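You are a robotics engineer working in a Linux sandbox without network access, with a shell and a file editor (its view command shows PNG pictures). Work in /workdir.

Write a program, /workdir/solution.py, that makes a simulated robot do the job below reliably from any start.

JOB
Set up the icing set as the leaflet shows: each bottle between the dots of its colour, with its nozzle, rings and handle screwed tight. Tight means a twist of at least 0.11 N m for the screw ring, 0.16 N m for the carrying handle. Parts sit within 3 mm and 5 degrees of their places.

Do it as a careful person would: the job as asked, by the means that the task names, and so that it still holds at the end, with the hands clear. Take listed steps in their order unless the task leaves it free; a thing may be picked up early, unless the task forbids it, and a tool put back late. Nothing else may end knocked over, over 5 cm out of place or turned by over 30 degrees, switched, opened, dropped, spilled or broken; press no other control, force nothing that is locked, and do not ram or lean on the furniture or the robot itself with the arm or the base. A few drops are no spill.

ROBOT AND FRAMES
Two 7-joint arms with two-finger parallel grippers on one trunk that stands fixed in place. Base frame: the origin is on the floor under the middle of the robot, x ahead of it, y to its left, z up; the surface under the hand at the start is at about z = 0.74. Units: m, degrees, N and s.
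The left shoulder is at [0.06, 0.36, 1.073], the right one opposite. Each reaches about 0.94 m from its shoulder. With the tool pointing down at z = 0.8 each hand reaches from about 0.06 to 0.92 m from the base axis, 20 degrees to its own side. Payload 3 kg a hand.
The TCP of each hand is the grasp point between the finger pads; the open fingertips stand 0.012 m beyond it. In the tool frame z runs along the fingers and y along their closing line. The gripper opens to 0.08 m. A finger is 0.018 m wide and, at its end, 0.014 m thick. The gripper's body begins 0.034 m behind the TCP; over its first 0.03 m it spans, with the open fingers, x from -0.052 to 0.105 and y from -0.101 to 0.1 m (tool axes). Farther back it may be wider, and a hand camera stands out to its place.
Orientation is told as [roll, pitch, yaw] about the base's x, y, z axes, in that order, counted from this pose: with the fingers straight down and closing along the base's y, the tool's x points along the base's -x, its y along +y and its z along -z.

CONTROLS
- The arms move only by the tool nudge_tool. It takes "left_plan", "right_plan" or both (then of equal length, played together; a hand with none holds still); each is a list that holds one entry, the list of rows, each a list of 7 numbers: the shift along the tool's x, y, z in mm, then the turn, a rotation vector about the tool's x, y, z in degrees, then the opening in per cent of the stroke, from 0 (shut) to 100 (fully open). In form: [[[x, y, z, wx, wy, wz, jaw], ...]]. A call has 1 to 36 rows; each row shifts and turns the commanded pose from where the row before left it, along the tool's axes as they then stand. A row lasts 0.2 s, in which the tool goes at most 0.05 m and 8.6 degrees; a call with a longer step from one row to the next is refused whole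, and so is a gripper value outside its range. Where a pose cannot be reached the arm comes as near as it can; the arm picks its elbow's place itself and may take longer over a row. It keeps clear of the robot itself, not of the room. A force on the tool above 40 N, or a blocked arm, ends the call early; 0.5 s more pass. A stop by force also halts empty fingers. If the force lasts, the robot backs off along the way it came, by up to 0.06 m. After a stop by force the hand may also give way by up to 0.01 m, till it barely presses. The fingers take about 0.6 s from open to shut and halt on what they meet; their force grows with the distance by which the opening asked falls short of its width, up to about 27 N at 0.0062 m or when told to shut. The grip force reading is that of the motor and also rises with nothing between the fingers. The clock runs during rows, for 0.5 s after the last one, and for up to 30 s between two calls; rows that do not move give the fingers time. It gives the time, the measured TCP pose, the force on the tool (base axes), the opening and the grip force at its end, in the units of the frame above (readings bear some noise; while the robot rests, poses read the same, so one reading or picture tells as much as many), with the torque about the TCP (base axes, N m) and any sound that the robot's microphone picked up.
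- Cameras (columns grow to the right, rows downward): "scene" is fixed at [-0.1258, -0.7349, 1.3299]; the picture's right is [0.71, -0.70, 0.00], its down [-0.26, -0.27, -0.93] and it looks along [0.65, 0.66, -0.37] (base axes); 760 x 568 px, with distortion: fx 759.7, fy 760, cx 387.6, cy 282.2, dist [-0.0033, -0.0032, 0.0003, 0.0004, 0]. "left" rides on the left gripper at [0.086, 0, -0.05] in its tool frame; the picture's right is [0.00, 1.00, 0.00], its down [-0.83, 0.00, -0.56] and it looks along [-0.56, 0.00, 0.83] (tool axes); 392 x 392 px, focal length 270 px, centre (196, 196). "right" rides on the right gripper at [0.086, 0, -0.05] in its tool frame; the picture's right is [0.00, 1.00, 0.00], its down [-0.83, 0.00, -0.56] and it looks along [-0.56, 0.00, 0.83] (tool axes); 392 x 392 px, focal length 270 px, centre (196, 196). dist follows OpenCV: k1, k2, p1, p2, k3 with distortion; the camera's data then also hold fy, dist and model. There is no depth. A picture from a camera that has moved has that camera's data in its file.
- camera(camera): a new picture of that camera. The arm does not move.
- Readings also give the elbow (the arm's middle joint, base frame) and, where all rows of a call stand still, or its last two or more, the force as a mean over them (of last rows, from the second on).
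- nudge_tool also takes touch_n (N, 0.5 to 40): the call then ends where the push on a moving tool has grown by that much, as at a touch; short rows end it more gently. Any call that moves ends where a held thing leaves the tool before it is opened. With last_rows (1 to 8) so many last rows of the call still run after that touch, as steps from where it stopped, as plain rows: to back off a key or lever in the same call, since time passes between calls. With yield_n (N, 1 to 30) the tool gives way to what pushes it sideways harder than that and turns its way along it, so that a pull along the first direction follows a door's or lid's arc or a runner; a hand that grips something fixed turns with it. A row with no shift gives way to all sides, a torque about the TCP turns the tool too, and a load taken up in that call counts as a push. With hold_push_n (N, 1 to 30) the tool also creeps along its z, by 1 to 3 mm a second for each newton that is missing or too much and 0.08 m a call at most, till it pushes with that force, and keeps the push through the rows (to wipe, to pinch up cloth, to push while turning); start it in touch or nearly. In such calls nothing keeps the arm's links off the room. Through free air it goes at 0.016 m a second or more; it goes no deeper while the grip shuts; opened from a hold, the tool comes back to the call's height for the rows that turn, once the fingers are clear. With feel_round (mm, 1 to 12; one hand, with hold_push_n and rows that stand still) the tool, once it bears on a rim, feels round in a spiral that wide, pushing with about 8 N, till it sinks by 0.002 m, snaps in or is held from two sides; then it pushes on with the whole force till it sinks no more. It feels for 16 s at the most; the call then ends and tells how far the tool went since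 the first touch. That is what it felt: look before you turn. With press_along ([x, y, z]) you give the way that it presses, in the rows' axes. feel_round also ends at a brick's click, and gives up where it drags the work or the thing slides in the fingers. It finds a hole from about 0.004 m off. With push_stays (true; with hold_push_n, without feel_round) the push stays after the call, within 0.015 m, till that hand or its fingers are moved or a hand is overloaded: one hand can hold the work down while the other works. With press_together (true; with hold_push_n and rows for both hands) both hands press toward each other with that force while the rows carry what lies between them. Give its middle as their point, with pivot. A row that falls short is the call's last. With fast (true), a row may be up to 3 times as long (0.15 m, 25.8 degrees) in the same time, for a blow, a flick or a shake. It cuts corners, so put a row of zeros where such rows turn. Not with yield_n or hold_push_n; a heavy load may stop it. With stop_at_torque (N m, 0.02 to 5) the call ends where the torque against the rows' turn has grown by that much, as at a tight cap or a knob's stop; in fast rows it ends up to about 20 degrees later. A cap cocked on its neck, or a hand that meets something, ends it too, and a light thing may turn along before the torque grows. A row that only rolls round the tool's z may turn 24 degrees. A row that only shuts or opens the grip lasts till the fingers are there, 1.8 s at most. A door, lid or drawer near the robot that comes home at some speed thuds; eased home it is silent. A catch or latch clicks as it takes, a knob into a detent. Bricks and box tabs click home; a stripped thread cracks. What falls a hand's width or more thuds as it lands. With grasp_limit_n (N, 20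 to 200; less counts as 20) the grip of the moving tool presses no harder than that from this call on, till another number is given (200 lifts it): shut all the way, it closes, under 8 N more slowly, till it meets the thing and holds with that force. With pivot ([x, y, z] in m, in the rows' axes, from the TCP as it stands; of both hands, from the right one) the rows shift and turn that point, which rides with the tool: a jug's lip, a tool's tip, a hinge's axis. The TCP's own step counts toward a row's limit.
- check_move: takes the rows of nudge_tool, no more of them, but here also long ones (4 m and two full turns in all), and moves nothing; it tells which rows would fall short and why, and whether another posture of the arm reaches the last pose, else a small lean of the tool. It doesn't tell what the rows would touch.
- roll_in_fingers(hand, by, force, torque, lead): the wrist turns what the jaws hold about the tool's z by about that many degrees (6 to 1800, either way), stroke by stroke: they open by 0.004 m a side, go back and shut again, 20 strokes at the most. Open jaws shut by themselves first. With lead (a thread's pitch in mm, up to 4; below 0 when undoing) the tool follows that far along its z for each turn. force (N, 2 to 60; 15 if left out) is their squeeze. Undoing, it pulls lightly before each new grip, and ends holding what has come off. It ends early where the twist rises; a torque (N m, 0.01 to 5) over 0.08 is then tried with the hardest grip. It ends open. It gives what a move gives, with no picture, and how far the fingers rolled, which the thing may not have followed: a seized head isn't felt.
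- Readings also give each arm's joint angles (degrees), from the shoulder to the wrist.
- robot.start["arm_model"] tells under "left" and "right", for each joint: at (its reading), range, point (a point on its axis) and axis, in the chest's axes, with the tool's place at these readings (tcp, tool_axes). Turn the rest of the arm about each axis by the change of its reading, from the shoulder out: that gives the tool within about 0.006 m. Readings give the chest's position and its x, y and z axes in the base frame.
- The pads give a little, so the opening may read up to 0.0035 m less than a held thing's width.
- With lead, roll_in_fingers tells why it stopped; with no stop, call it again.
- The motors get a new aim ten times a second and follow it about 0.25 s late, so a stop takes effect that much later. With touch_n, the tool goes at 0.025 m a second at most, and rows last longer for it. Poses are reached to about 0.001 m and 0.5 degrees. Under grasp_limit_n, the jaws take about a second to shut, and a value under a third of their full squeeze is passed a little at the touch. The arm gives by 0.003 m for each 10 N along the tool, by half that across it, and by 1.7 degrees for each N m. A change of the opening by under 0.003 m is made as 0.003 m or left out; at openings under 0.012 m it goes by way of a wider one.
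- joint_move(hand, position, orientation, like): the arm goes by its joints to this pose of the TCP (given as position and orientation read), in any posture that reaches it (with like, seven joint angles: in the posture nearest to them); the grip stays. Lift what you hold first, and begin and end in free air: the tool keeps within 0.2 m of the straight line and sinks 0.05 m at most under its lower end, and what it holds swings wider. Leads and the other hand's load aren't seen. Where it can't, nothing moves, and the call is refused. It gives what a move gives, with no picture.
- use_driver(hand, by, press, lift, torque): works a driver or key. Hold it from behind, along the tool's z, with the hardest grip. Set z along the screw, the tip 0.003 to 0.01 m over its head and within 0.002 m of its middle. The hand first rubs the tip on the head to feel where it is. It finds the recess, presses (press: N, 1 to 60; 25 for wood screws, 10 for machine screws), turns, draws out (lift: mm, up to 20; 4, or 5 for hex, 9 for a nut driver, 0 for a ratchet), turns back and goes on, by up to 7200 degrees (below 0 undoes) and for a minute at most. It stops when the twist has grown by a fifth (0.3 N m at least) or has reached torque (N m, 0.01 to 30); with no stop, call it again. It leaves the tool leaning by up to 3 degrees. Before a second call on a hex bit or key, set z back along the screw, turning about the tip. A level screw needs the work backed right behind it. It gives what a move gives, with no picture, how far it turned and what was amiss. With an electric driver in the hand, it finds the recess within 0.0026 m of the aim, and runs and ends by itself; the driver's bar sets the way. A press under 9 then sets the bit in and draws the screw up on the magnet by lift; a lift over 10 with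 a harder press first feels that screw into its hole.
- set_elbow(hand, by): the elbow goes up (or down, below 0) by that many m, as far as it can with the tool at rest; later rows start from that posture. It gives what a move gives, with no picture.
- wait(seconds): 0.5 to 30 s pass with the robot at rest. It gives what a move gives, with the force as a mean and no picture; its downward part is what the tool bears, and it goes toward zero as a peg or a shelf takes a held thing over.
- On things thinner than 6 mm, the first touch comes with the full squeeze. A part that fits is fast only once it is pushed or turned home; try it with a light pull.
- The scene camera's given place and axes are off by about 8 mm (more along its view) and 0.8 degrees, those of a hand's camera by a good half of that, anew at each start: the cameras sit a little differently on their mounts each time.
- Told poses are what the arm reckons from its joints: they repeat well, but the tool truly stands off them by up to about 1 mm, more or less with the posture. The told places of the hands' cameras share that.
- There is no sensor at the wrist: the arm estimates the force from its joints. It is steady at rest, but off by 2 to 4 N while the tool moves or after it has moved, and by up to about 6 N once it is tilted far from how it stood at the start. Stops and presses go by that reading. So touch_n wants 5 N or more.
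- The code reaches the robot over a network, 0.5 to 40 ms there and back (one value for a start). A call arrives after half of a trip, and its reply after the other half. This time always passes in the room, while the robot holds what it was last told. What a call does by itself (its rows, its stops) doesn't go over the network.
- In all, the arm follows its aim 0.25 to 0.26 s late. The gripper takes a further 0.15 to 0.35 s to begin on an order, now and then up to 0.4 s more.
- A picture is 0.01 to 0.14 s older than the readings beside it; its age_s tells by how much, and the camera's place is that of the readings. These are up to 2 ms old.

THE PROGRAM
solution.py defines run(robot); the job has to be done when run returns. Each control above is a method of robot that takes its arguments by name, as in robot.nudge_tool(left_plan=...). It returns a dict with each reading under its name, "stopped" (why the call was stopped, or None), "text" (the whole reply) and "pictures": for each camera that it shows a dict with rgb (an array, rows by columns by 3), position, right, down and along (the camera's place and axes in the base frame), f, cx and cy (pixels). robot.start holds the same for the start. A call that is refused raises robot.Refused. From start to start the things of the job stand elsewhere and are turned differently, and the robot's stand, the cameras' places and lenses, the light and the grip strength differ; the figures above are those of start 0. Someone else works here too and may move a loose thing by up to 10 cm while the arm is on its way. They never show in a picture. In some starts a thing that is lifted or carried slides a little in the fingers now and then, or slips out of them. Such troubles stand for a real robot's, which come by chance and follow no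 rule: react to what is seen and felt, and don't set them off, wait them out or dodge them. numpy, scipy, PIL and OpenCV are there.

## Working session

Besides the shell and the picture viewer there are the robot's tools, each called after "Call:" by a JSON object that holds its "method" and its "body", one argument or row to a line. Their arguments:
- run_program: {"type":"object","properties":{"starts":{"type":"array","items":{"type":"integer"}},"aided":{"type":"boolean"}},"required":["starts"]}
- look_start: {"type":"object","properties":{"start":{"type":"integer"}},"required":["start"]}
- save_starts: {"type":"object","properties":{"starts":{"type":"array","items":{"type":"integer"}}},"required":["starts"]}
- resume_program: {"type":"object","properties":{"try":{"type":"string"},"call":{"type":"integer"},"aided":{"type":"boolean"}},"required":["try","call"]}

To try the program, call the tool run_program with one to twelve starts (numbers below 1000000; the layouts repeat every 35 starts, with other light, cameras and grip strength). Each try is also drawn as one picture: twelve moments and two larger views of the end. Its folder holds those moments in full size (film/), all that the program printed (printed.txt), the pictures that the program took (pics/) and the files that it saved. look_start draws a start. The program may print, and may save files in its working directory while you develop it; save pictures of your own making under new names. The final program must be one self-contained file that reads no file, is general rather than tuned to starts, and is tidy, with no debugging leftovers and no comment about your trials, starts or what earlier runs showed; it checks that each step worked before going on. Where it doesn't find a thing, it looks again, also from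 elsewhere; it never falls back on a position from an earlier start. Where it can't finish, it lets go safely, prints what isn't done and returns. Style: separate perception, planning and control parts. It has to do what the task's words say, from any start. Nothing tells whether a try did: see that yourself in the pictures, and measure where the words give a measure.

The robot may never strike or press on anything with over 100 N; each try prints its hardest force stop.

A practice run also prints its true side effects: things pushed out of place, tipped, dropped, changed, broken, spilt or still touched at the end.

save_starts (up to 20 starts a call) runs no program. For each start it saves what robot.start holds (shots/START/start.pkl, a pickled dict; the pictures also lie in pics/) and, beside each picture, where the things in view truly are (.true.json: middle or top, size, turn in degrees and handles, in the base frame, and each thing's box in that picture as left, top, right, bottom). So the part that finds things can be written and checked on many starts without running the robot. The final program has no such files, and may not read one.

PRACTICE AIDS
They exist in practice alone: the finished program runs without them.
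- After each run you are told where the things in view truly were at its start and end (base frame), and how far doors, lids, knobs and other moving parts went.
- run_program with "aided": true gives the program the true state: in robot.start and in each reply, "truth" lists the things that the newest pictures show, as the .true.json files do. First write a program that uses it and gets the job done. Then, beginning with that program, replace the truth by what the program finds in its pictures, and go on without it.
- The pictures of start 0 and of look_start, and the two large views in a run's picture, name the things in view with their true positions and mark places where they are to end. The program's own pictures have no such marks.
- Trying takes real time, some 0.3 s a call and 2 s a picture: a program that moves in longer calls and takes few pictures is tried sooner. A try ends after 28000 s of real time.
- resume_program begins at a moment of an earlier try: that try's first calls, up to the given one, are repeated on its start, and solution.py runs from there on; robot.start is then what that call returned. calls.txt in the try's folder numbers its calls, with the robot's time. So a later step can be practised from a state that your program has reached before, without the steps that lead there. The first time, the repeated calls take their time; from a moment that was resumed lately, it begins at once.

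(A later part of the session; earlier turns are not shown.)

```bash
cd /workdir && cat src/p7_ctrl.py
```

```text
# ----------------------------------------------------------------------------------------------------------------
# Control
# ----------------------------------------------------------------------------------------------------------------

class Setback(Exception):
    """A step went wrong in a way that another attempt may mend."""


class Arm:
    """One arm with its gripper and camera. aim follows the pose last commanded, from which rows are counted."""

    def __init__(self, robot, side):
        self.robot, self.side = robot, side
        self.mount = np.zeros(6)
        self.load = None
        self.note(robot.start)
        self.aim, self.jaw = self.pose, self.opening

    def note(self, reply):
        turned = Rotation.from_euler("xyz", reply[f"{self.side}_orientation"], degrees=True).as_matrix()
        self.pose = Pose(reply[f"{self.side}_position"], turned @ TOOL_DOWN)
        self.opening = reply[f"{self.side}_opening"]
        return reply

    def nudge(self, rows, **options):
        jaw = float(np.clip(100 * self.jaw / STROKE, 0, 100))
        plan = [[float(x) for x in row] + [jaw] for row in rows]
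        return self.note(self.robot.nudge_tool(**{f"{self.side}_plan": [plan]}, **options))["stopped"]

    def follow(self, poses, **options):
        """Moves through poses, one per row. Returns True if a touch ended the move early."""
        for first in range(0, len(poses), 36):
            chunk = [self.aim] + poses[first:first + 36]
            steps = [a.inverse() @ b for a, b in zip(chunk, chunk[1:])]
            stopped = self.nudge([[*(1000 * s.p), *Rotation.from_matrix(s.R).as_rotvec(degrees=True)] for s in steps],
                                 **options)
            distance, angle = chunk[-1].gap(self.pose)
            if stopped or distance > 0.004 or angle > 2:
                self.aim = self.pose
                if stopped and "as much as was asked" in stopped:
                    return True
                raise Setback(stopped or f"the {self.side} arm fell short")
            self.aim = Leg(self.side, chunk[-1], self.pose).at(0.3)
        return False

    def run(self, legs):
        step, turn_step = (0.028, 6.5) if self.load else (0.04, 7.5)
        self.follow([pose for leg in legs for pose in leg.rows(step, turn_step)])

    def straight(self, pose):
        self.run([Leg(self.side, self.aim, pose)])

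    def feel(self, pose, force):
        """Goes slowly straight to a pose. Returns True if it met something on the way."""
        leg = Leg(self.side, self.aim, pose)
        return self.follow([leg.at(t) for t in np.linspace(0, 1, int(leg.length / 0.003) + 2)[1:]], touch_n=force)

    def feel_round(self, width):
        """Presses down and searches in a spiral for the hole."""
        down = [float(x) for x in self.aim.R.T @ -UP]
        self.nudge([[0] * 6] * 4, hold_push_n=8, feel_round=width, press_along=down)
        self.aim = self.pose

    def set_jaw(self, opening):
        self.jaw = opening
        self.nudge([[0] * 6])

    def roll(self, angle, torque, lead):
        """Turns the held part about the tool's axis. Returns how far, and whether the torque was reached."""
        reply = self.note(self.robot.roll_in_fingers(hand=self.side, by=angle, force=15, torque=torque, lead=lead))
        self.aim, self.jaw, self.load = self.pose, self.opening, None
        return reply.get("fingers rolled", 0.0), "torque asked" in (reply["stopped"] or "")

    def look(self):
        picture = self.robot.camera(camera=self.side)["pictures"][self.side]
        return View(picture, self.pose, self.opening, self.mount)


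class Job:
    ATTEMPTS = 8
    THREADS = {"ring": (3.0, 0.24), "handle": (1.25, 0.27)}

    def __init__(self, robot):
        self.robot = robot
        self.scene = Scene()
        self.planner = Planner(self.scene)
        self.arms = {side: Arm(robot, side) for side in SIDES}
        self.caps = {}
        self.overview = []
        scene = self.scene
        self.steps = (
            [(f"the {c} bottle is not in its pocket", self.seat_bottle, c) for c in COLOURS]
            + [(f"the {scene.nozzles[c].name} is not in the {c} bottle", self.seat_nozzle, c) for c in COLOURS]
            + [(f"the ring is not tight on the {c} bottle", self.screw_ring, c) for c in COLOURS]
            + [("the handle is not tight on the caddy", self.screw_handle, None)])

    # Getting about

    def travel(self, arm, pose):
        """Takes an arm to a pose, with the other arm parked out of its way."""
        for other in self.arms.values():
            if other is not arm:
                self.park(other)
        arm.run(self.planner.route(arm.side, arm.aim, pose, max(arm.jaw, arm.opening), arm.load))

    def park(self, arm):
        home = parking_pose(arm.side)
        if arm.pose.gap(home)[0] > 0.02:
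            arm.run(self.planner.route(arm.side, arm.aim, home, max(arm.jaw, arm.opening), arm.load))

    def look_at(self, arm, target, distance, swing=0, elevation=65):
        """A list with one view of a point, or with none if the arm can't get a sight of it."""
        pose = self.planner.viewpoint(arm.side, target, distance, swing, elevation)
        if pose is None:
            return []
        self.travel(arm, pose)
        return [arm.look()]

    def nearest_arm(self, point):
        return min(self.arms.values(), key=lambda arm: np.linalg.norm(point - shoulder(arm.side))
                   - 0.05 * (arm.pose.gap(parking_pose(arm.side))[0] > 0.02))

    # Finding things

    def sweep(self, arm, x=0.62):
        """Views of an arm's side of the table from high up."""
        arm.jaw = STROKE
        views = []
        for y in (0.44, 0.24, 0.04) if arm.side == "left" else (-0.28, -0.1):
            target = vec(x, y, TABLE)
            views += self.look_at(arm, target, 0.44, -SIDES[arm.side] * bearing(target - shoulder(arm.side)), 76)
        return views

    def calibrate_camera(self, arm, views):
        centre = self.scene.caddy @ (CADDY_HEIGHT * UP)
        for swings in ((40, -30, -100), (10, -60, 70)):
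            for swing in swings:
                views += self.look_at(arm, centre, 0.26, swing, 62)
            result = calibrate(views, self.scene.caddy)
            if result:
                arm.mount, caddy = result
                for view in views:
                    view.remount(arm.mount)
                return caddy
        raise Setback(f"the {arm.side} camera could not be calibrated")

    def survey(self, _=None):
        scene, left, right = self.scene, self.arms["left"], self.arms["right"]
        views = []
        for x in (0.62, 0.52, 0.7):
            views += self.sweep(left, x)
            scene.caddy, scene.leaflet = find_caddy(views), find_leaflet(views)
            if scene.caddy and scene.leaflet:
                break
        else:
            raise Setback("the caddy or the leaflet was not found")
        scene.caddy = self.calibrate_camera(left, views)
        more = self.sweep(right)
        self.calibrate_camera(right, more)
        self.overview = views + more
        scene.table, scene.leaflet = find_table(self.overview), find_leaflet(self.overview) or scene.leaflet
        scene.read(self.overview)

    def search(self, part):
        """Looks for a part: first round where it was last, then over the whole table."""
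        scene = self.scene
        last, part.pose = (part.middle if part.pose else None), None
        if last is not None:
            arm, target = self.nearest_arm(last), vec(*last[:2], TABLE + 0.02)
            arm.jaw = STROKE
            views = []
            for distance, swings in ((0.3, (25, -35)), (0.36, (-100, 70))):
                for swing in swings:
                    views += self.look_at(arm, target, distance, swing, 75)
                self.update_rack(views)
                if views and scene.find(part, views, last):
                    return
        for x in (0.62, 0.48, 0.72):
            views = [view for arm in self.arms.values() for view in self.sweep(arm, x)]
            scene.table = find_table(self.overview + views)
            self.update_rack(views)
            if scene.find(part, views):
                return
        raise Setback(f"the {part.name} was not found")

    def update_rack(self, views):
        rack = self.scene.rack
        if views and (rack.pose is None or max(share_in_view(RACK, rack.pose, view) for view in views) > 0.7):
            if rack.pose is None or not self.scene.confirm(rack, views):
                self.scene.find(rack, views)

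    def check_neighbours(self, part, view):
        """Brings up to date the loose parts that a view shows well."""
        for other in self.scene.others(part):
            if not other.seated and share_in_view(other.kind.shape, other.pose, view) > 0.95:
                if not self.scene.confirm(other, [view]):
                    self.scene.find(other, [view], other.middle)

    def update_caddy(self, arm, view):
        """Measures the caddy in a view taken over it; if it has been moved, finds it again."""
        caddy = measure_caddy([view], self.scene.caddy)
        if caddy is None:
            raise Setback("the caddy's dots were not where they had been")
        self.scene.caddy = caddy

    # Taking and placing

    def measure_grip(self, arm):
        """Looks at the part in the fingers and notes how it lies there. Returns the view, with the part masked."""
        part, grip = arm.load
        view = arm.look()
        if arm.opening < 0.004:
            raise Setback(f"the {part.name} left the fingers")
        fit = fit_held(part, grip, view)
        if fit.support > 0.3:
            arm.load = part, view.tool.inverse() @ fit.pose
        for body in part.kind.shape.parts:
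            view.cover(view.tool @ arm.load[1] @ body)
        return view

    def take(self, part, replan):
        """Picks a part up by the plan that replan makes for its latest pose. Returns the arm and that plan."""
        move, views = replan(), []
        for _ in range(5):
            if move is None:
                raise Setback(f"no way was found to take the {part.name}")
            arm = self.arms[move.side]
            arm.jaw = max(move.grasp.opening, 0.05)
            if not is_upright(part.pose) and len(views) < 2:
                for swing in (40, -40):
                    views += self.look_at(arm, part.pose @ vec(0, 0, part.kind.shape.height / 2), 0.2, swing, 68)
                if not self.scene.find(part, views, part.middle):
                    self.search(part)
                    views = []
                move = replan()
                continue
            self.travel(arm, move.take.backed(Planner.HOVER))
            view = arm.look()
            self.check_neighbours(part, view)
            before = part.pose
            if not (self.scene.confirm(part, [view]) and (not views or self.scene.confirm(part, views + [view]))):
                self.search(part)
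                move, views = replan(), []
                continue
            take = (part.pose @ before.inverse() @ move.take if part.kind.name == "bottle" or not is_upright(part.pose)
                    else move.take.shifted(part.pose.p - before.p))
            room = Obstacles(self.scene, arm.side, part).clearance(take, move.grasp.opening)
            if take.gap(move.take)[0] < 0.006 and room > 0.0015 and strain(arm.side, take) < np.inf:
                self.grasp(arm, part, move.grasp, take)
                return arm, move
            move = replan()
        raise Setback(f"the {part.name} was not where it had been seen")

    def grasp(self, arm, part, grasp, take):
        arm.jaw = grasp.opening
        arm.straight(take.backed(0.04))
        if arm.feel(take, 12) and arm.pose.gap(take)[0] > 0.003:
            raise Setback(f"the fingers met something on the way to the {part.name}")
        arm.set_jaw(0.0)
        if abs(arm.opening - grasp.width) > 0.004:
            arm.set_jaw(grasp.opening)
            raise Setback(f"the fingers did not close on the {part.name}")
        grip = arm.pose.inverse() @ part.pose
        centred = grip.shifted(vec(0, -(grip @ (grasp.height * UP))[1], 0))
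        arm.load = part, centred
        arm.straight(arm.aim.shifted(0.03 * UP))

    def placing_pose(self, arm, near, goal, straight=False):
        """The tool pose close to near that puts the held part's base on a goal, and unless straight its axis too."""
        part, grip = arm.load
        R = near.R
        if not straight:
            R = Rotation.from_rotvec(turn_between(R @ grip.axis, goal.axis)).as_matrix() @ R
        if part.kind.name == "bottle":
            sideways = goal.R.T @ R @ grip.R[:, 0]
            R = turn(goal.axis, -wrap(bearing(sideways), 90)) @ R
        return Pose(goal.p - R @ grip.p, R)

    def let_go(self, arm, opening):
        part, grip = arm.load
        part.pose, arm.load = arm.pose @ grip, None
        arm.set_jaw(opening)
        arm.straight(arm.aim.backed(Planner.HOVER))

    def set_down(self, arm, move):
        """Puts the held part on the table."""
        part = arm.load[0]
        self.travel(arm, self.placing_pose(arm, move.place, move.goal).shifted(0.03 * UP))
        self.measure_grip(arm)
        place = self.placing_pose(arm, move.place, move.goal)
        arm.straight(place.shifted(0.012 * UP))
        arm.feel(place.shifted(-0.006 * UP), 6)
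        resting = arm.pose @ arm.load[1]
        self.let_go(arm, move.grasp.opening)
        part.pose = move.goal.shifted((resting.p - move.goal.p) * vec(1, 1, 0))

    def relay(self, part):
        arm, move = self.take(part, lambda: self.planner.plan_relay(part))
        self.set_down(arm, move)

    def fetch(self, part, goal, straight=False):
        """Takes a part with a hand that can bring it to a goal, by way of a bare place if need be."""
        def direct():
            return self.planner.plan(part, [(0, goal)], straight=straight)

        for _ in range(4):
            if part.pose is None:
                self.search(part)
            move = direct()
            if move and move.cost < 4:
                return self.take(part, direct)
            detour = self.planner.plan_relay(part)
            if move and (detour is None or detour.cost + 1 > move.cost):
                return self.take(part, direct)
            handle = self.scene.handle
            if detour is None and part is not handle and handle.pose and np.linalg.norm(
                    (handle.pose @ vec(0, 0, 0.07) - part.middle)[:2]) < 0.15:
                self.relay(handle)
            else:
                self.relay(part)
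        raise Setback(f"the {part.name} could not be brought within reach")

    def insert(self, arm, move, locate, depth, gap, straight=False):
        """Lowers the held part onto the goal that locate measures in a view; it goes in by depth."""
        part = arm.load[0]
        self.travel(arm, self.placing_pose(arm, move.place, move.goal, straight).shifted((depth + gap) * UP))
        for _ in range(3):
            goal = locate(self.measure_grip(arm))
            place = self.placing_pose(arm, move.place, goal, straight)
            arm.straight(place.shifted((depth + 0.005) * UP))
            arm.feel(place.shifted(-0.004 * UP), 6)
            if arm.pose.p[2] - place.p[2] > depth / 2:
                arm.feel_round(4)
            if arm.pose.p[2] - place.p[2] > 0.0025:
                arm.feel(arm.aim.shifted((place.p[2] - 0.004 - arm.aim.p[2]) * UP), 10)
            if arm.pose.p[2] - place.p[2] < min(0.003, depth / 2):
                return goal
            arm.straight(place.shifted((depth + gap) * UP))
        raise Setback(f"the {part.name} would not go in")

    def screw(self, arm, least):
        """Turns the held part until it is tight. Returns how far it turned."""
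        part = arm.load[0]
        lead, torque = self.THREADS[part.kind.name]
        total, stops = 0.0, 0
        while stops < 2 and total < least + 1500:
            turned, tight = arm.roll(720 if not stops else 120, torque, lead)
            total += max(turned, 20)
            stops = stops + 1 if tight else 0
        arm.set_jaw(0.052)
        if stops < 2:
            raise Setback(f"the {part.name} did not get tight")
        return total

    # The leaflet's steps

    def seat_bottle(self, colour):
        scene, bottle = self.scene, self.scene.bottles[colour]

        def locate(view):
            self.update_caddy(arm, view)
            return scene.pocket(colour)

        arm, move = self.fetch(bottle, scene.pocket(colour))
        goal = self.insert(arm, move, locate, CADDY_HEIGHT - POCKET_FLOOR, 0.04)
        self.let_go(arm, move.grasp.opening)
        fit = refit(bottle.kind, colour, goal, [arm.look()], TABLE + CADDY_HEIGHT, height_slack=0.002)
        if fit.support < Scene.FOUND or fit.pose.gap(goal)[0] > 0.005:
            raise Setback(f"the {bottle.name} was not seen in its pocket")
        bottle.pose, bottle.seated = fit.pose, True

    def measure_bottle(self, colour, view, shape=BOTTLE):
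        bottle = self.scene.bottles[colour]
        fit = refit(bottle.kind, colour, bottle.pose, [view], TABLE + CADDY_HEIGHT, shape)
        if fit.support < 0.35:
            raise Setback(f"the {bottle.name} was not where it had been put")
        bottle.pose = fit.pose
        return fit.pose

    def seat_nozzle(self, colour):
        scene, nozzle = self.scene, self.scene.nozzles[colour]

        def seat(pose):
            return Pose(pose @ ((NECK_TOP - SPIGOT) * UP))

        arm, move = self.fetch(nozzle, seat(scene.bottles[colour].pose))
        self.insert(arm, move, lambda view: seat(self.measure_bottle(colour, view)), SPIGOT, 0.022)
        self.let_go(arm, move.grasp.opening)
        view = arm.look()
        goal = seat(self.measure_bottle(colour, view, NOZZLED_BOTTLE))
        fit = refit(nozzle.kind, nozzle.colour, goal, [view], goal.p[2] + SPIGOT - 0.001, height_slack=0.002)
        if fit.support < 0.45 or fit.pose.gap(goal)[0] > 0.003:
            raise Setback(f"the {nozzle.name} was not seen in the bottle's neck")
        nozzle.pose, nozzle.seated = goal, True

    def screw_ring(self, colour):
        scene = self.scene
        bottle = scene.bottles[colour]
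        loose = [ring for ring in scene.rings if not ring.seated]
        ring = min(loose, key=lambda r: np.linalg.norm(r.pose.p - bottle.pose.p) if r.pose else 9)

        def start(pose):
            return Pose(pose @ ((RING_SEAT + 0.008) * UP))

        arm, move = self.fetch(ring, start(bottle.pose), straight=True)
        self.insert(arm, move, lambda view: start(self.measure_bottle(colour, view, NOZZLED_BOTTLE)), 0.035, 0.012, True)
        ring.pose = Pose(bottle.pose @ (RING_SEAT * UP))
        self.screw(arm, 900)
        arm.straight(arm.aim.backed(0.07))
        view = arm.look()
        fit = refit(ring.kind, ring.colour, ring.pose, [view], shape=CAP, height_slack=0.004)
        ring.seated = True

    def screw_handle(self, _):
        scene, handle = self.scene, self.scene.handle

        def start():
            return Pose(scene.caddy @ ((CADDY_HEIGHT + 0.005) * UP))

        def locate(view):
            self.update_caddy(arm, view)
            return start()

        arm, move = self.fetch(handle, start(), straight=True)
        goal = self.insert(arm, move, locate, 0.009, 0.012, True)
        arm.straight(Pose(vec(*goal.p[:2], arm.aim.p[2]), arm.aim.R))
        handle.pose = Pose(scene.caddy @ (CADDY_HEIGHT * UP))
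        self.screw(arm, 1400)
        arm.straight(arm.aim.backed(0.06))
        fit = refit(handle.kind, handle.colour, handle.pose, [arm.look()], height_slack=0.004)
        handle.seated = True

    # The whole job

    def recover(self):
        """After a setback: frees the hands and lifts them clear."""
        for arm in self.arms.values():
            if arm.load and arm.opening < 0.004:
                part, grip = arm.load
                part.pose, arm.load = arm.pose @ grip, None
                arm.set_jaw(0.05)
                self.lift_clear(arm)
                self.search(part)
            elif arm.load:
                self.put_aside(arm)
            else:
                self.lift_clear(arm)

    def lift_clear(self, arm):
        if arm.aim.p[2] < 0.95:
            arm.straight(arm.aim.backed(min(0.08, 0.95 - arm.aim.p[2])))

    def put_aside(self, arm):
        part, grip = arm.load
        point = self.planner.free_spots(part)[0][1]
        held = arm.pose @ grip
        goal = Pose(point) if is_upright(held) else Pose(vec(*point[:2], TABLE + 0.02), held.R)
        self.set_down(arm, Move(0, arm.side, Grasp(0, 0, 0, arm.opening + 0.014), None, arm.aim, goal))

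    def attempt(self, step, argument):
        for _ in range(self.ATTEMPTS):
            try:
                self.recover_if_needed()
                step(argument)
                return True
            except (Setback, self.robot.Refused) as setback:
                print(f"Setback: {setback}")
                self.unsettled = True
        return False

    unsettled = False

    def recover_if_needed(self):
        if self.unsettled:
            self.recover()
            self.unsettled = False

    def perform(self):
        """Does the leaflet's steps in order. Returns what is left undone."""
        undone = [text for text, _, _ in self.steps]
        if self.attempt(self.survey, None):
            for text, step, argument in self.steps:
                if not self.attempt(step, argument):
                    break
                undone.remove(text)
        self.attempt(lambda _: [self.park(arm) for arm in self.arms.values()], None)
        return undone


def run(robot):
    undone = Job(robot).perform()
    print("Not done: " + "; ".join(undone) + "." if undone else "The icing set is assembled.")
```

```bash
cd /workdir && cat dev/tail.py dev/lib.py mont.py; ls dev runs
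```

```text
# ======================= development harness =======================
import pickle as _pk, time as _time, traceback as _tb, builtins as _bi
_LOG = []
class _D: truth = []; n = 0; calls = 0; t = 0; known = {}
def _log(*a):
    if not _LOG: _LOG.append(open('log.txt', 'w'))
    _LOG[0].write('%6.1f ' % _D.t + ' '.join(str(x) for x in a) + '\n'); _LOG[0].flush()
def print(*a):
    _log('PRINT', *a); _bi.print('%.0f' % _D.t, *a)
_r = lambda x, k=1: np.round(np.asarray(x, float), k).tolist()
def _true(key, m):
    c = [t for t in _D.truth if key in t['name']]
    return min(c, key=lambda t: np.linalg.norm(m - t['centre'])) if c else None
def _cmp(kind, colour, pose):
    key = {'ring': 'screw', 'handle': 'handle', 'rack': 'rack'}.get(kind.name, colour)
    m = pose @ vec(0, 0, {'ring': .007, 'rack': .013}.get(kind.name, kind.shape.height / 2)); t = _true(key, m)
    s = 'at %s tilt %.1f' % (_r(m, 4), angle_between(pose.axis, UP))
    if t: s += ' err %s tilt %d' % (_r((m - t['centre']) * 1e3), t['tilt']) + (' yaw %.1f' % wrap(bearing(pose.R[:, 0]) - t['yaw'], 90) if kind.name == 'bottle' else '')
    return s
class _Robot:
    def __init__(s, r): s._r = r; s.start = r.start; s.Refused = r.Refused; _D.truth = r.start.get('truth') or []; _D.t = r.start.get('time', 0)
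    def __getattr__(s, name):
        def f(**k):
            _D.calls += 1; r = getattr(s._r, name)(**k); _D.t = r.get('time', _D.t)
            if r.get('truth'): _D.truth = r['truth']
            if name == 'camera':
                _D.last = (r['pictures'][k['camera']], k['camera']); return r
            h = k.get('hand') or ('left' if 'left_plan' in k else 'right'); o = {a: b for a, b in k.items() if 'plan' not in a and a != 'hand'}
            if name != 'check_move':
                _log('  #%d' % _D.calls, name[:5], h[0], len(k[h + '_plan'][0]) if h + '_plan' in k else '', o or '', r[h + '_position'], _r(r[h + '_orientation'], 0), 'F', r[h + '_wrist_force'], 'op', r[h + '_opening'], 'j', _r(r[h + '_joint angles'], 0),
                     ('STOP ' + r['stopped'][:110]) if r['stopped'] else '', {a: b for a, b in r.items() if not a.startswith(('left', 'right', 'chest', 'stopped')) and a not in ('text', 'time', 'truth', 'pictures')} or '')
            return r
        return f
_look = Arm.look
def _look2(s):
    v = _look(s); _D.n += 1; v.n = _D.n
    _pk.dump(dict(pic=_D.last[0], tool=(s.pose.p, s.pose.R), opening=s.opening, mount=s.mount, side=s.side, truth=_D.truth, load=s.load and (s.load[0].kind.name, s.load[0].colour, s.load[1].p, s.load[1].R)), open('v%03d.pkl' % _D.n, 'wb'))
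    _log('  #%d view %d' % (_D.calls, _D.n), s.side); _watch(); return v
Arm.look = _look2
def _watch():
    for t in _D.truth:
        if 'screw' in t['name']: continue
        k = t['name']; o = _D.known.get(k)
        if o and (np.linalg.norm(np.array(o['centre']) - t['centre']) > .004 or abs(o['tilt'] - t['tilt']) > 4): _log('    TRUE', k, t['centre'], 'yaw', t['yaw'], 'tilt', t['tilt'], 'was', o['centre'])
        _D.known[k] = t
_refit = refit; _D.quiet = 0
def refit(kind, colour, pose, views, *a, **k):
    f = _refit(kind, colour, pose, views, *a, **k)
    if not _D.quiet: _log('    refit', colour, kind.name, [v.n for v in views], 'sup %.2f seen %.2f' % (f.support, f.seen), 'moved', _r((f.pose.p - pose.p) * 1e3), _cmp(kind, colour, f.pose))
    return f
_cand = Scene.candidates
def _cand2(s, part, views, near=None):
    _D.quiet += 1; t0 = _time.time(); F = _cand(s, part, views, near); _D.quiet -= 1
    _log('    find', part.name, [v.n for v in views], '%.1fs' % (_time.time() - t0), *['| %.2f %s' % (f.support, _cmp(part.kind, part.colour, f.pose)) for f in F[:2]]); return F
Scene.candidates = _cand2
_fh = fit_held
def fit_held(part, grip, view):
    f = _fh(part, grip, view); g = view.tool.inverse() @ f.pose
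    _log('    held', part.name, view.n, 'sup %.2f' % f.support, 'base moved', _r((g.p - grip.p) * 1e3), 'turn', _r(Rotation.from_matrix(g.R @ grip.R.T).as_rotvec(degrees=True)), _cmp(part.kind, part.colour, f.pose)); return f
_mc = measure_caddy
def measure_caddy(views, guess):
    c = _mc(views, guess); _log('    caddy', c and (_r((c.p - guess.p) * 1e3), _r(c.p, 4))); return c
_cal = calibrate
def calibrate(views, caddy):
    r = _cal(views, caddy); _log('    calibrate', r and (_r(r[0][:3] * 1e3), _r(np.degrees(r[0][3:]), 2), _r(r[1].p, 4)))
    if r: _pk.dump(r[0], open('mount_%s.pkl' % _D.last[1], 'wb'))
    return r
_plan = Planner.plan
def _plan2(s, part, goals, *a, **k):
    t0 = _time.time(); m = _plan(s, part, goals, *a, **k)
    _log('    plan', part.name, '%.1fs' % (_time.time() - t0), m and (m.side, 'cost %.2f' % m.cost, vars(m.grasp), _r(m.take.p, 3), _r(posture(m.side, m.take), 2), _r(m.place.p, 3), _r(posture(m.side, m.place), 2))); return m
Planner.plan = _plan2
for _n in ('seat_bottle', 'seat_nozzle', 'screw_ring', 'screw_handle', 'survey', 'relay', 'search', 'recover', 'insert', 'set_down', 'grasp'):
    def _w(f, n):
        def g(s, *a, **k):
            _log('==' if n[:2] in ('se', 'sc', 'su') else '--', n, *[getattr(x, 'name', x) for x in a if isinstance(x, (str, Part))]); return f(s, *a, **k)
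        return g
    setattr(Job, _n, _w(getattr(Job, _n), _n))
_run = run
def run(robot):
    t0 = _time.time()
    try: _run(_Robot(robot))
    except Exception: _log(_tb.format_exc()); _bi.print(_tb.format_exc()[-700:])
    _bi.print('sim %.0f real %.0f calls %d views %d' % (_D.t, _time.time() - t0, _D.calls, _D.n))
import sys,glob; sys.path.insert(0,'/workdir')
from mont import *
for f in sorted(glob.glob('/workdir/src/p*.py')): exec(compile(open(f).read(),f,'exec'))
R0=np.diag([-1.,1,-1])
S11=[35,38,43,47,49,55,60,61,62,69]
def toolof(S,h): return Pose(S[h+'_position'],Rotation.from_euler('xyz',S[h+'_orientation'],degrees=True).as_matrix()@R0)
def handof(p):
    S=p['state']; return min(('left','right'),key=lambda h:np.linalg.norm(np.array(S[h+'_position'])-p['position']))
def mkview(p,cal):
    h=handof(p); S=p['state']; v=View(p,toolof(S,h),S[h+'_opening'],cal[:6] if h=='left' else cal[6:12]); v.truth=p.get('truth'); v.hand=h; return v
def draw(v,items,f=3,crop=None,gamma=.7):
    im=cv2.resize((255*(v.rgb/255)**gamma).astype(np.uint8),None,fx=f,fy=f,interpolation=cv2.INTER_CUBIC); U=[]
    for k,(sh,pose) in enumerate(items):
        X,N=sh.outline(pose,v); uv=(v.project(pose@X)+.5)*f-.5; U.append(uv)
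        for u in uv:
            if 0<=u[0]<392*f-1 and 0<=u[1]<392*f-1: im[int(round(u[1])),int(round(u[0]))]=(255,0,0); im[int(round(u[1])),min(int(round(u[0]))+1,392*f-1)]=(255,255,0)
    if crop:
        c=(np.vstack(U).min(0)+np.vstack(U).max(0))/2; im=cv2.getRectSubPix(im,(crop,crop),(float(round(c[0]))+.5,float(round(c[1]))+.5))
    return np.ascontiguousarray(im[::-1,::-1])
def true_poses(truth):
    out=[]
    for t in truth:
        n=t['name']; c=np.array(t['centre'])
        sh=BOTTLE if 'bottle' in n else RING if 'ring' in n else HANDLE if 'handle' in n else NOZZLE if 'nozzle' in n and 'rack' not in n else None
        if sh is None or t['tilt']>5: continue
        out.append((n,sh,Pose(vec(c[0],c[1],t['foot_top_z'][0]),turn(UP,t['yaw']))))
    return out
import sys,pickle,numpy as np,cv2
def load(s): return pickle.load(open(f'/workdir/shots/{s}/start.pkl','rb'))
def save(n,im): cv2.imwrite(f'/workdir/view/{n}.png',cv2.cvtColor(im,cv2.COLOR_RGB2BGR))
def grid(ims,c):
    h=max(i.shape[0] for i in ims); w=max(i.shape[1] for i in ims)
    r=(len(ims)+c-1)//c
    G=np.zeros((r*h,c*w,3),np.uint8)
    for k,i in enumerate(ims): G[(k//c)*h:(k//c)*h+i.shape[0],(k%c)*w:(k%c)*w+i.shape[1]]=i
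    return G
def lab(im,t):
    im=np.ascontiguousarray(im).copy(); cv2.putText(im,str(t),(4,18),0,0.6,(255,255,0),2); return im
def show(run,names,f=.9,c=5,out='a'):
    import glob
    d=glob.glob(f'/workdir/runs/{run:03d}_*')[0]
    def L(n):
        im=pickle.load(open(f'{d}/{n}.pkl','rb'))['rgb']
        if im.shape[0]==392: im=im[::-1,::-1]
        return lab(cv2.resize(im,None,fx=f,fy=f,interpolation=cv2.INTER_CUBIC),n)
    save(out,grid([L(n) for n in names],c))
import glob,os
def P(run,start,n): return pickle.load(open(f'/workdir/runs/{run:03d}_start{start}/{n}.pkl','rb'))
def flip(im,f=1): return cv2.resize(np.ascontiguousarray(im[::-1,::-1]),None,fx=f,fy=f,interpolation=cv2.INTER_CUBIC if f>1 else cv2.INTER_AREA)
dev:
a1.py
a2.py
a3.py
base0.py
base1.py
cal1.npy
cal11.pkl
cal11b.pkl
cal1b.npy
lib.py
t_cal.py
t_cal2.py
t_col.py
t_dims.py
t_find.py
t_fing.py
t_fit.py
t_pad.py
t_pad2.py
t_plan.py
t_prof.py
t_tint.py
tail.py
v1.py

runs:
002_start1
004_start1
005_start1
006_start1
007_start1
008_start1
009_start1
010_start1
011_start35
011_start38
011_start43
011_start47
011_start49
011_start55
011_start60
011_start61
011_start62
011_start69
```

```bash
cd /workdir && ls shots | tr '\n' ' '; ls shots/3 shots/3/pics; cat shots/3/pics/*scene.true.json | head -c 3500; cat dev/t_plan.py
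```

```text
0 1 10 11 12 13 14 15 16 17 18 19 2 20 21 22 23 24 25 26 27 28 29 3 30 31 32 33 34 4 5 6 7 8 9 shots/3:
pics
start.pkl

shots/3/pics:
000_left.json
000_left.png
000_left.true.json
000_right.json
000_right.png
000_right.true.json
000_scene.json
000_scene.png
000_scene.true.json
{"time_s": 0.0, "things": [{"name": "marble caddy", "centre": [0.62, 0.167, 0.764], "size": [0.19, 0.187, 0.049], "yaw": 2.0, "tilt": 0, "foot_top_z": [0.74, 0.789], "box": [343, 236, 389, 318]}, {"name": "chocolate icing bottle", "centre": [0.698, 0.423, 0.789], "size": [0.044, 0.044, 0.098], "yaw": -66.0, "tilt": 0, "foot_top_z": [0.74, 0.838], "box": [190, 211, 225, 252]}, {"name": "silver star nozzle", "centre": [0.694, -0.17, 0.767], "size": [0.024, 0.024, 0.041], "yaw": -94.0, "tilt": 0, "foot_top_z": [0.747, 0.788], "box": [512, 255, 524, 269]}, {"name": "pink icing bottle", "centre": [0.696, 0.347, 0.789], "size": [0.044, 0.044, 0.098], "yaw": -100.0, "tilt": 0, "foot_top_z": [0.74, 0.838], "box": [231, 216, 260, 247]}, {"name": "gold round nozzle", "centre": [0.701, -0.061, 0.767], "size": [0.024, 0.024, 0.041], "yaw": -94.0, "tilt": 0, "foot_top_z": [0.747, 0.788], "box": [454, 247, 467, 262]}, {"name": "green icing bottle", "centre": [0.451, 0.266, 0.789], "size": [0.044, 0.044, 0.098], "yaw": -124.0, "tilt": 0, "foot_top_z": [0.74, 0.838], "box": [254, 346, 289, 382]}, {"name": "blue leaf nozzle", "centre": [0.698, -0.115, 0.767], "size": [0.024, 0.024, 0.041], "yaw": -94.0, "tilt": 0, "foot_top_z": [0.747, 0.788], "box": [483, 250, 495, 265]}, {"name": "screw ring", "centre": [0.576, 0.018, 0.747], "size": [0.034, 0.032, 0.014], "yaw": -66.0, "tilt": 0, "foot_top_z": [0.74, 0.754], "box": [406, 306, 425, 325]}, {"name": "screw ring", "centre": [0.585, -0.067, 0.747], "size":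 [0.034, 0.032, 0.014], "yaw": -121.0, "tilt": 0, "foot_top_z": [0.74, 0.754], "box": [451, 305, 470, 325]}, {"name": "screw ring", "centre": [0.552, -0.159, 0.747], "size": [0.034, 0.032, 0.014], "yaw": -118.0, "tilt": 0, "foot_top_z": [0.74, 0.754], "box": [499, 325, 519, 345]}, {"name": "carrying handle", "centre": [0.711, -0.232, 0.762], "size": [0.032, 0.032, 0.14], "yaw": -85.0, "tilt": 81, "foot_top_z": [0.733, 0.791], "box": [522, 242, 565, 284]}, {"name": "nozzle rack", "centre": [0.696, -0.145, 0.753], "size": [0.22, 0.056, 0.026], "yaw": -94.0, "tilt": 0, "foot_top_z": [0.74, 0.766], "box": [446, 241, 562, 286]}, {"name": "icing set leaflet", "centre": [0.844, 0.256, 0.873], "size": [0.42, 0.193, 0.265], "yaw": -91.0, "tilt": 0, "foot_top_z": [0.74, 1.005], "box": [175, 68, 419, 232]}]}from lib import *
import json,time
# posture model against readings
for st in (35,61):
  for n in ['sl0','cl0','cl2','cl3','cr0','cr2','ogold','ocarr']:
    p=P(11,st,n); h=handof(p); print(h,np.round(posture(h,toolof(p['state'],h)),2),p['state'][h+'_joint angles'])
print(load(0)['arm_model']['left']['range'])
```

Call:
{"method": "run_program", "body": {
  "starts": [1,2],
  "aided": true
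}}

```text
start 1: the program ran to its end; ended at 337 s after 143 calls; force stops 0; side effects: none; picture: runs/012_start1/film.png
truly, at the start (base frame, m): marble caddy middle [0.567, 0.215, 0.764], turned 95.0 degrees; chocolate icing bottle middle [0.51, 0.466, 0.789], turned -53.0 degrees; silver star nozzle middle [0.676, -0.076, 0.767], turned -91.0 degrees; pink icing bottle middle [0.672, 0.405, 0.789], turned -69.0 degrees; gold round nozzle middle [0.678, 0.034, 0.767], turned -91.0 degrees; green icing bottle middle [0.501, 0.382, 0.789], turned -125.0 degrees; blue leaf nozzle middle [0.677, -0.021, 0.767], turned -91.0 degrees; screw ring middle [0.569, 0.071, 0.747], turned -71.0 degrees; screw ring middle [0.475, -0.018, 0.747], turned -88.0 degrees; screw ring middle [0.596, -0.037, 0.747], turned -70.0 degrees; carrying handle middle [0.675, -0.134, 0.824], turned -91.0 degrees; nozzle rack middle [0.676, -0.051, 0.753], turned -91.0 degrees; icing set leaflet middle [0.843, 0.301, 0.873], turned -83.0 degrees
truly, at the end (base frame, m): marble caddy middle [0.567, 0.215, 0.764], turned 95.0 degrees; chocolate icing bottle middle [0.543, 0.165, 0.799], turned 156.0 degrees; silver star nozzle middle [0.676, -0.076, 0.767], turned -91.0 degrees; pink icing bottle middle [0.622, 0.22, 0.799], turned -84.0 degrees; gold round nozzle middle [0.621, 0.22, 0.861], turned -71.0 degrees; green icing bottle middle [0.535, 0.261, 0.799], turned -145.0 degrees; blue leaf nozzle middle [0.535, 0.262, 0.861], turned -73.0 degrees; screw ring middle [0.569, 0.071, 0.747], turned -71.0 degrees; screw ring middle [0.475, -0.018, 0.747], turned -88.0 degrees; screw ring middle [0.596, -0.037, 0.747], turned -70.0 degrees; carrying handle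 middle [0.399, 0.079, 0.81], turned -60.0 degrees
97 Setback: the caddy's dots were not where they had been
169 Setback: the caddy's dots were not where they had been
331 Setback: no way was found to take the silver nozzle
331 Setback: no way was found to take the silver nozzle
331 Setback: no way was found to take the silver nozzle
331 Setback: no way was found to take the silver nozzle
331 Setback: no way was found to take the silver nozzle
331 Setback: no way was found to take the silver nozzle
331 Setback: no way was found to take the silver nozzle
331 Setback: no way was found to take the silver nozzle
337 Not done: the silver nozzle is not in the chocolate bottle; the ring is not tight on the pink bottle; the ring is not tight on the green bottle; the ring is not tight on the chocolate bottle; the handle is not tight on the caddy.
sim 337 real 675 calls 143 views 37

start 2: the program ran to its end; ended at 1625 s after 415 calls; force stops 0; side effects: none; picture: runs/012_start2/film.png
truly, at the start (base frame, m): marble caddy middle [0.598, 0.048, 0.764], turned -91.0 degrees; chocolate icing bottle middle [0.63, 0.328, 0.789], turned -57.0 degrees; silver star nozzle middle [0.664, -0.203, 0.767], turned -88.0 degrees; pink icing bottle middle [0.655, 0.24, 0.789], turned -74.0 degrees; gold round nozzle middle [0.66, -0.093, 0.767], turned -88.0 degrees; green icing bottle middle [0.487, 0.198, 0.789], turned -158.0 degrees; blue leaf nozzle middle [0.662, -0.148, 0.767], turned -88.0 degrees; screw ring middle [0.462, -0.115, 0.747], turned -156.0 degrees; screw ring middle [0.524, -0.09, 0.747], turned -62.0 degrees; screw ring middle [0.566, -0.261, 0.747], turned -85.0 degrees; carrying handle middle [0.665, -0.261, 0.824], turned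 -88.0 degrees; icing set leaflet middle [0.832, 0.143, 0.873], turned -85.0 degrees; nozzle rack middle [0.663, -0.178, 0.753], turned -88.0 degrees
truly, at the end (base frame, m): marble caddy middle [0.598, 0.048, 0.764], turned -91.0 degrees; chocolate icing bottle middle [0.626, 0.097, 0.799], turned -121.0 degrees; silver star nozzle middle [0.663, -0.203, 0.767], turned -88.0 degrees; pink icing bottle middle [0.542, 0.049, 0.799], turned -91.0 degrees; gold round nozzle middle [0.542, 0.049, 0.861], turned -86.0 degrees; green icing bottle middle [0.625, -0.001, 0.799], turned -150.0 degrees; blue leaf nozzle middle [0.624, -0.001, 0.861], turned -59.0 degrees; screw ring middle [0.462, -0.115, 0.747], turned -156.0 degrees; screw ring middle [0.524, -0.09, 0.747], turned -62.0 degrees; screw ring middle [0.566, -0.261, 0.747], turned -85.0 degrees; carrying handle middle [0.665, -0.261, 0.824], turned -88.0 degrees
403 Setback: the silver nozzle was not where it had been seen
574 Setback: the silver nozzle was not where it had been seen
744 Setback: the silver nozzle was not where it had been seen
912 Setback: the silver nozzle was not where it had been seen
1086 Setback: the silver nozzle was not where it had been seen
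1264 Setback: the silver nozzle was not where it had been seen
1434 Setback: the silver nozzle was not where it had been seen
1610 Setback: the silver nozzle was not where it had been seen
1625 Not done: the silver nozzle is not in the chocolate bottle; the ring is not tight on the pink bottle; the ring is not tight on the green bottle; the ring is not tight on the chocolate bottle; the handle is not tight on the caddy.
sim 1625 real 2474 calls 415 views 146
```

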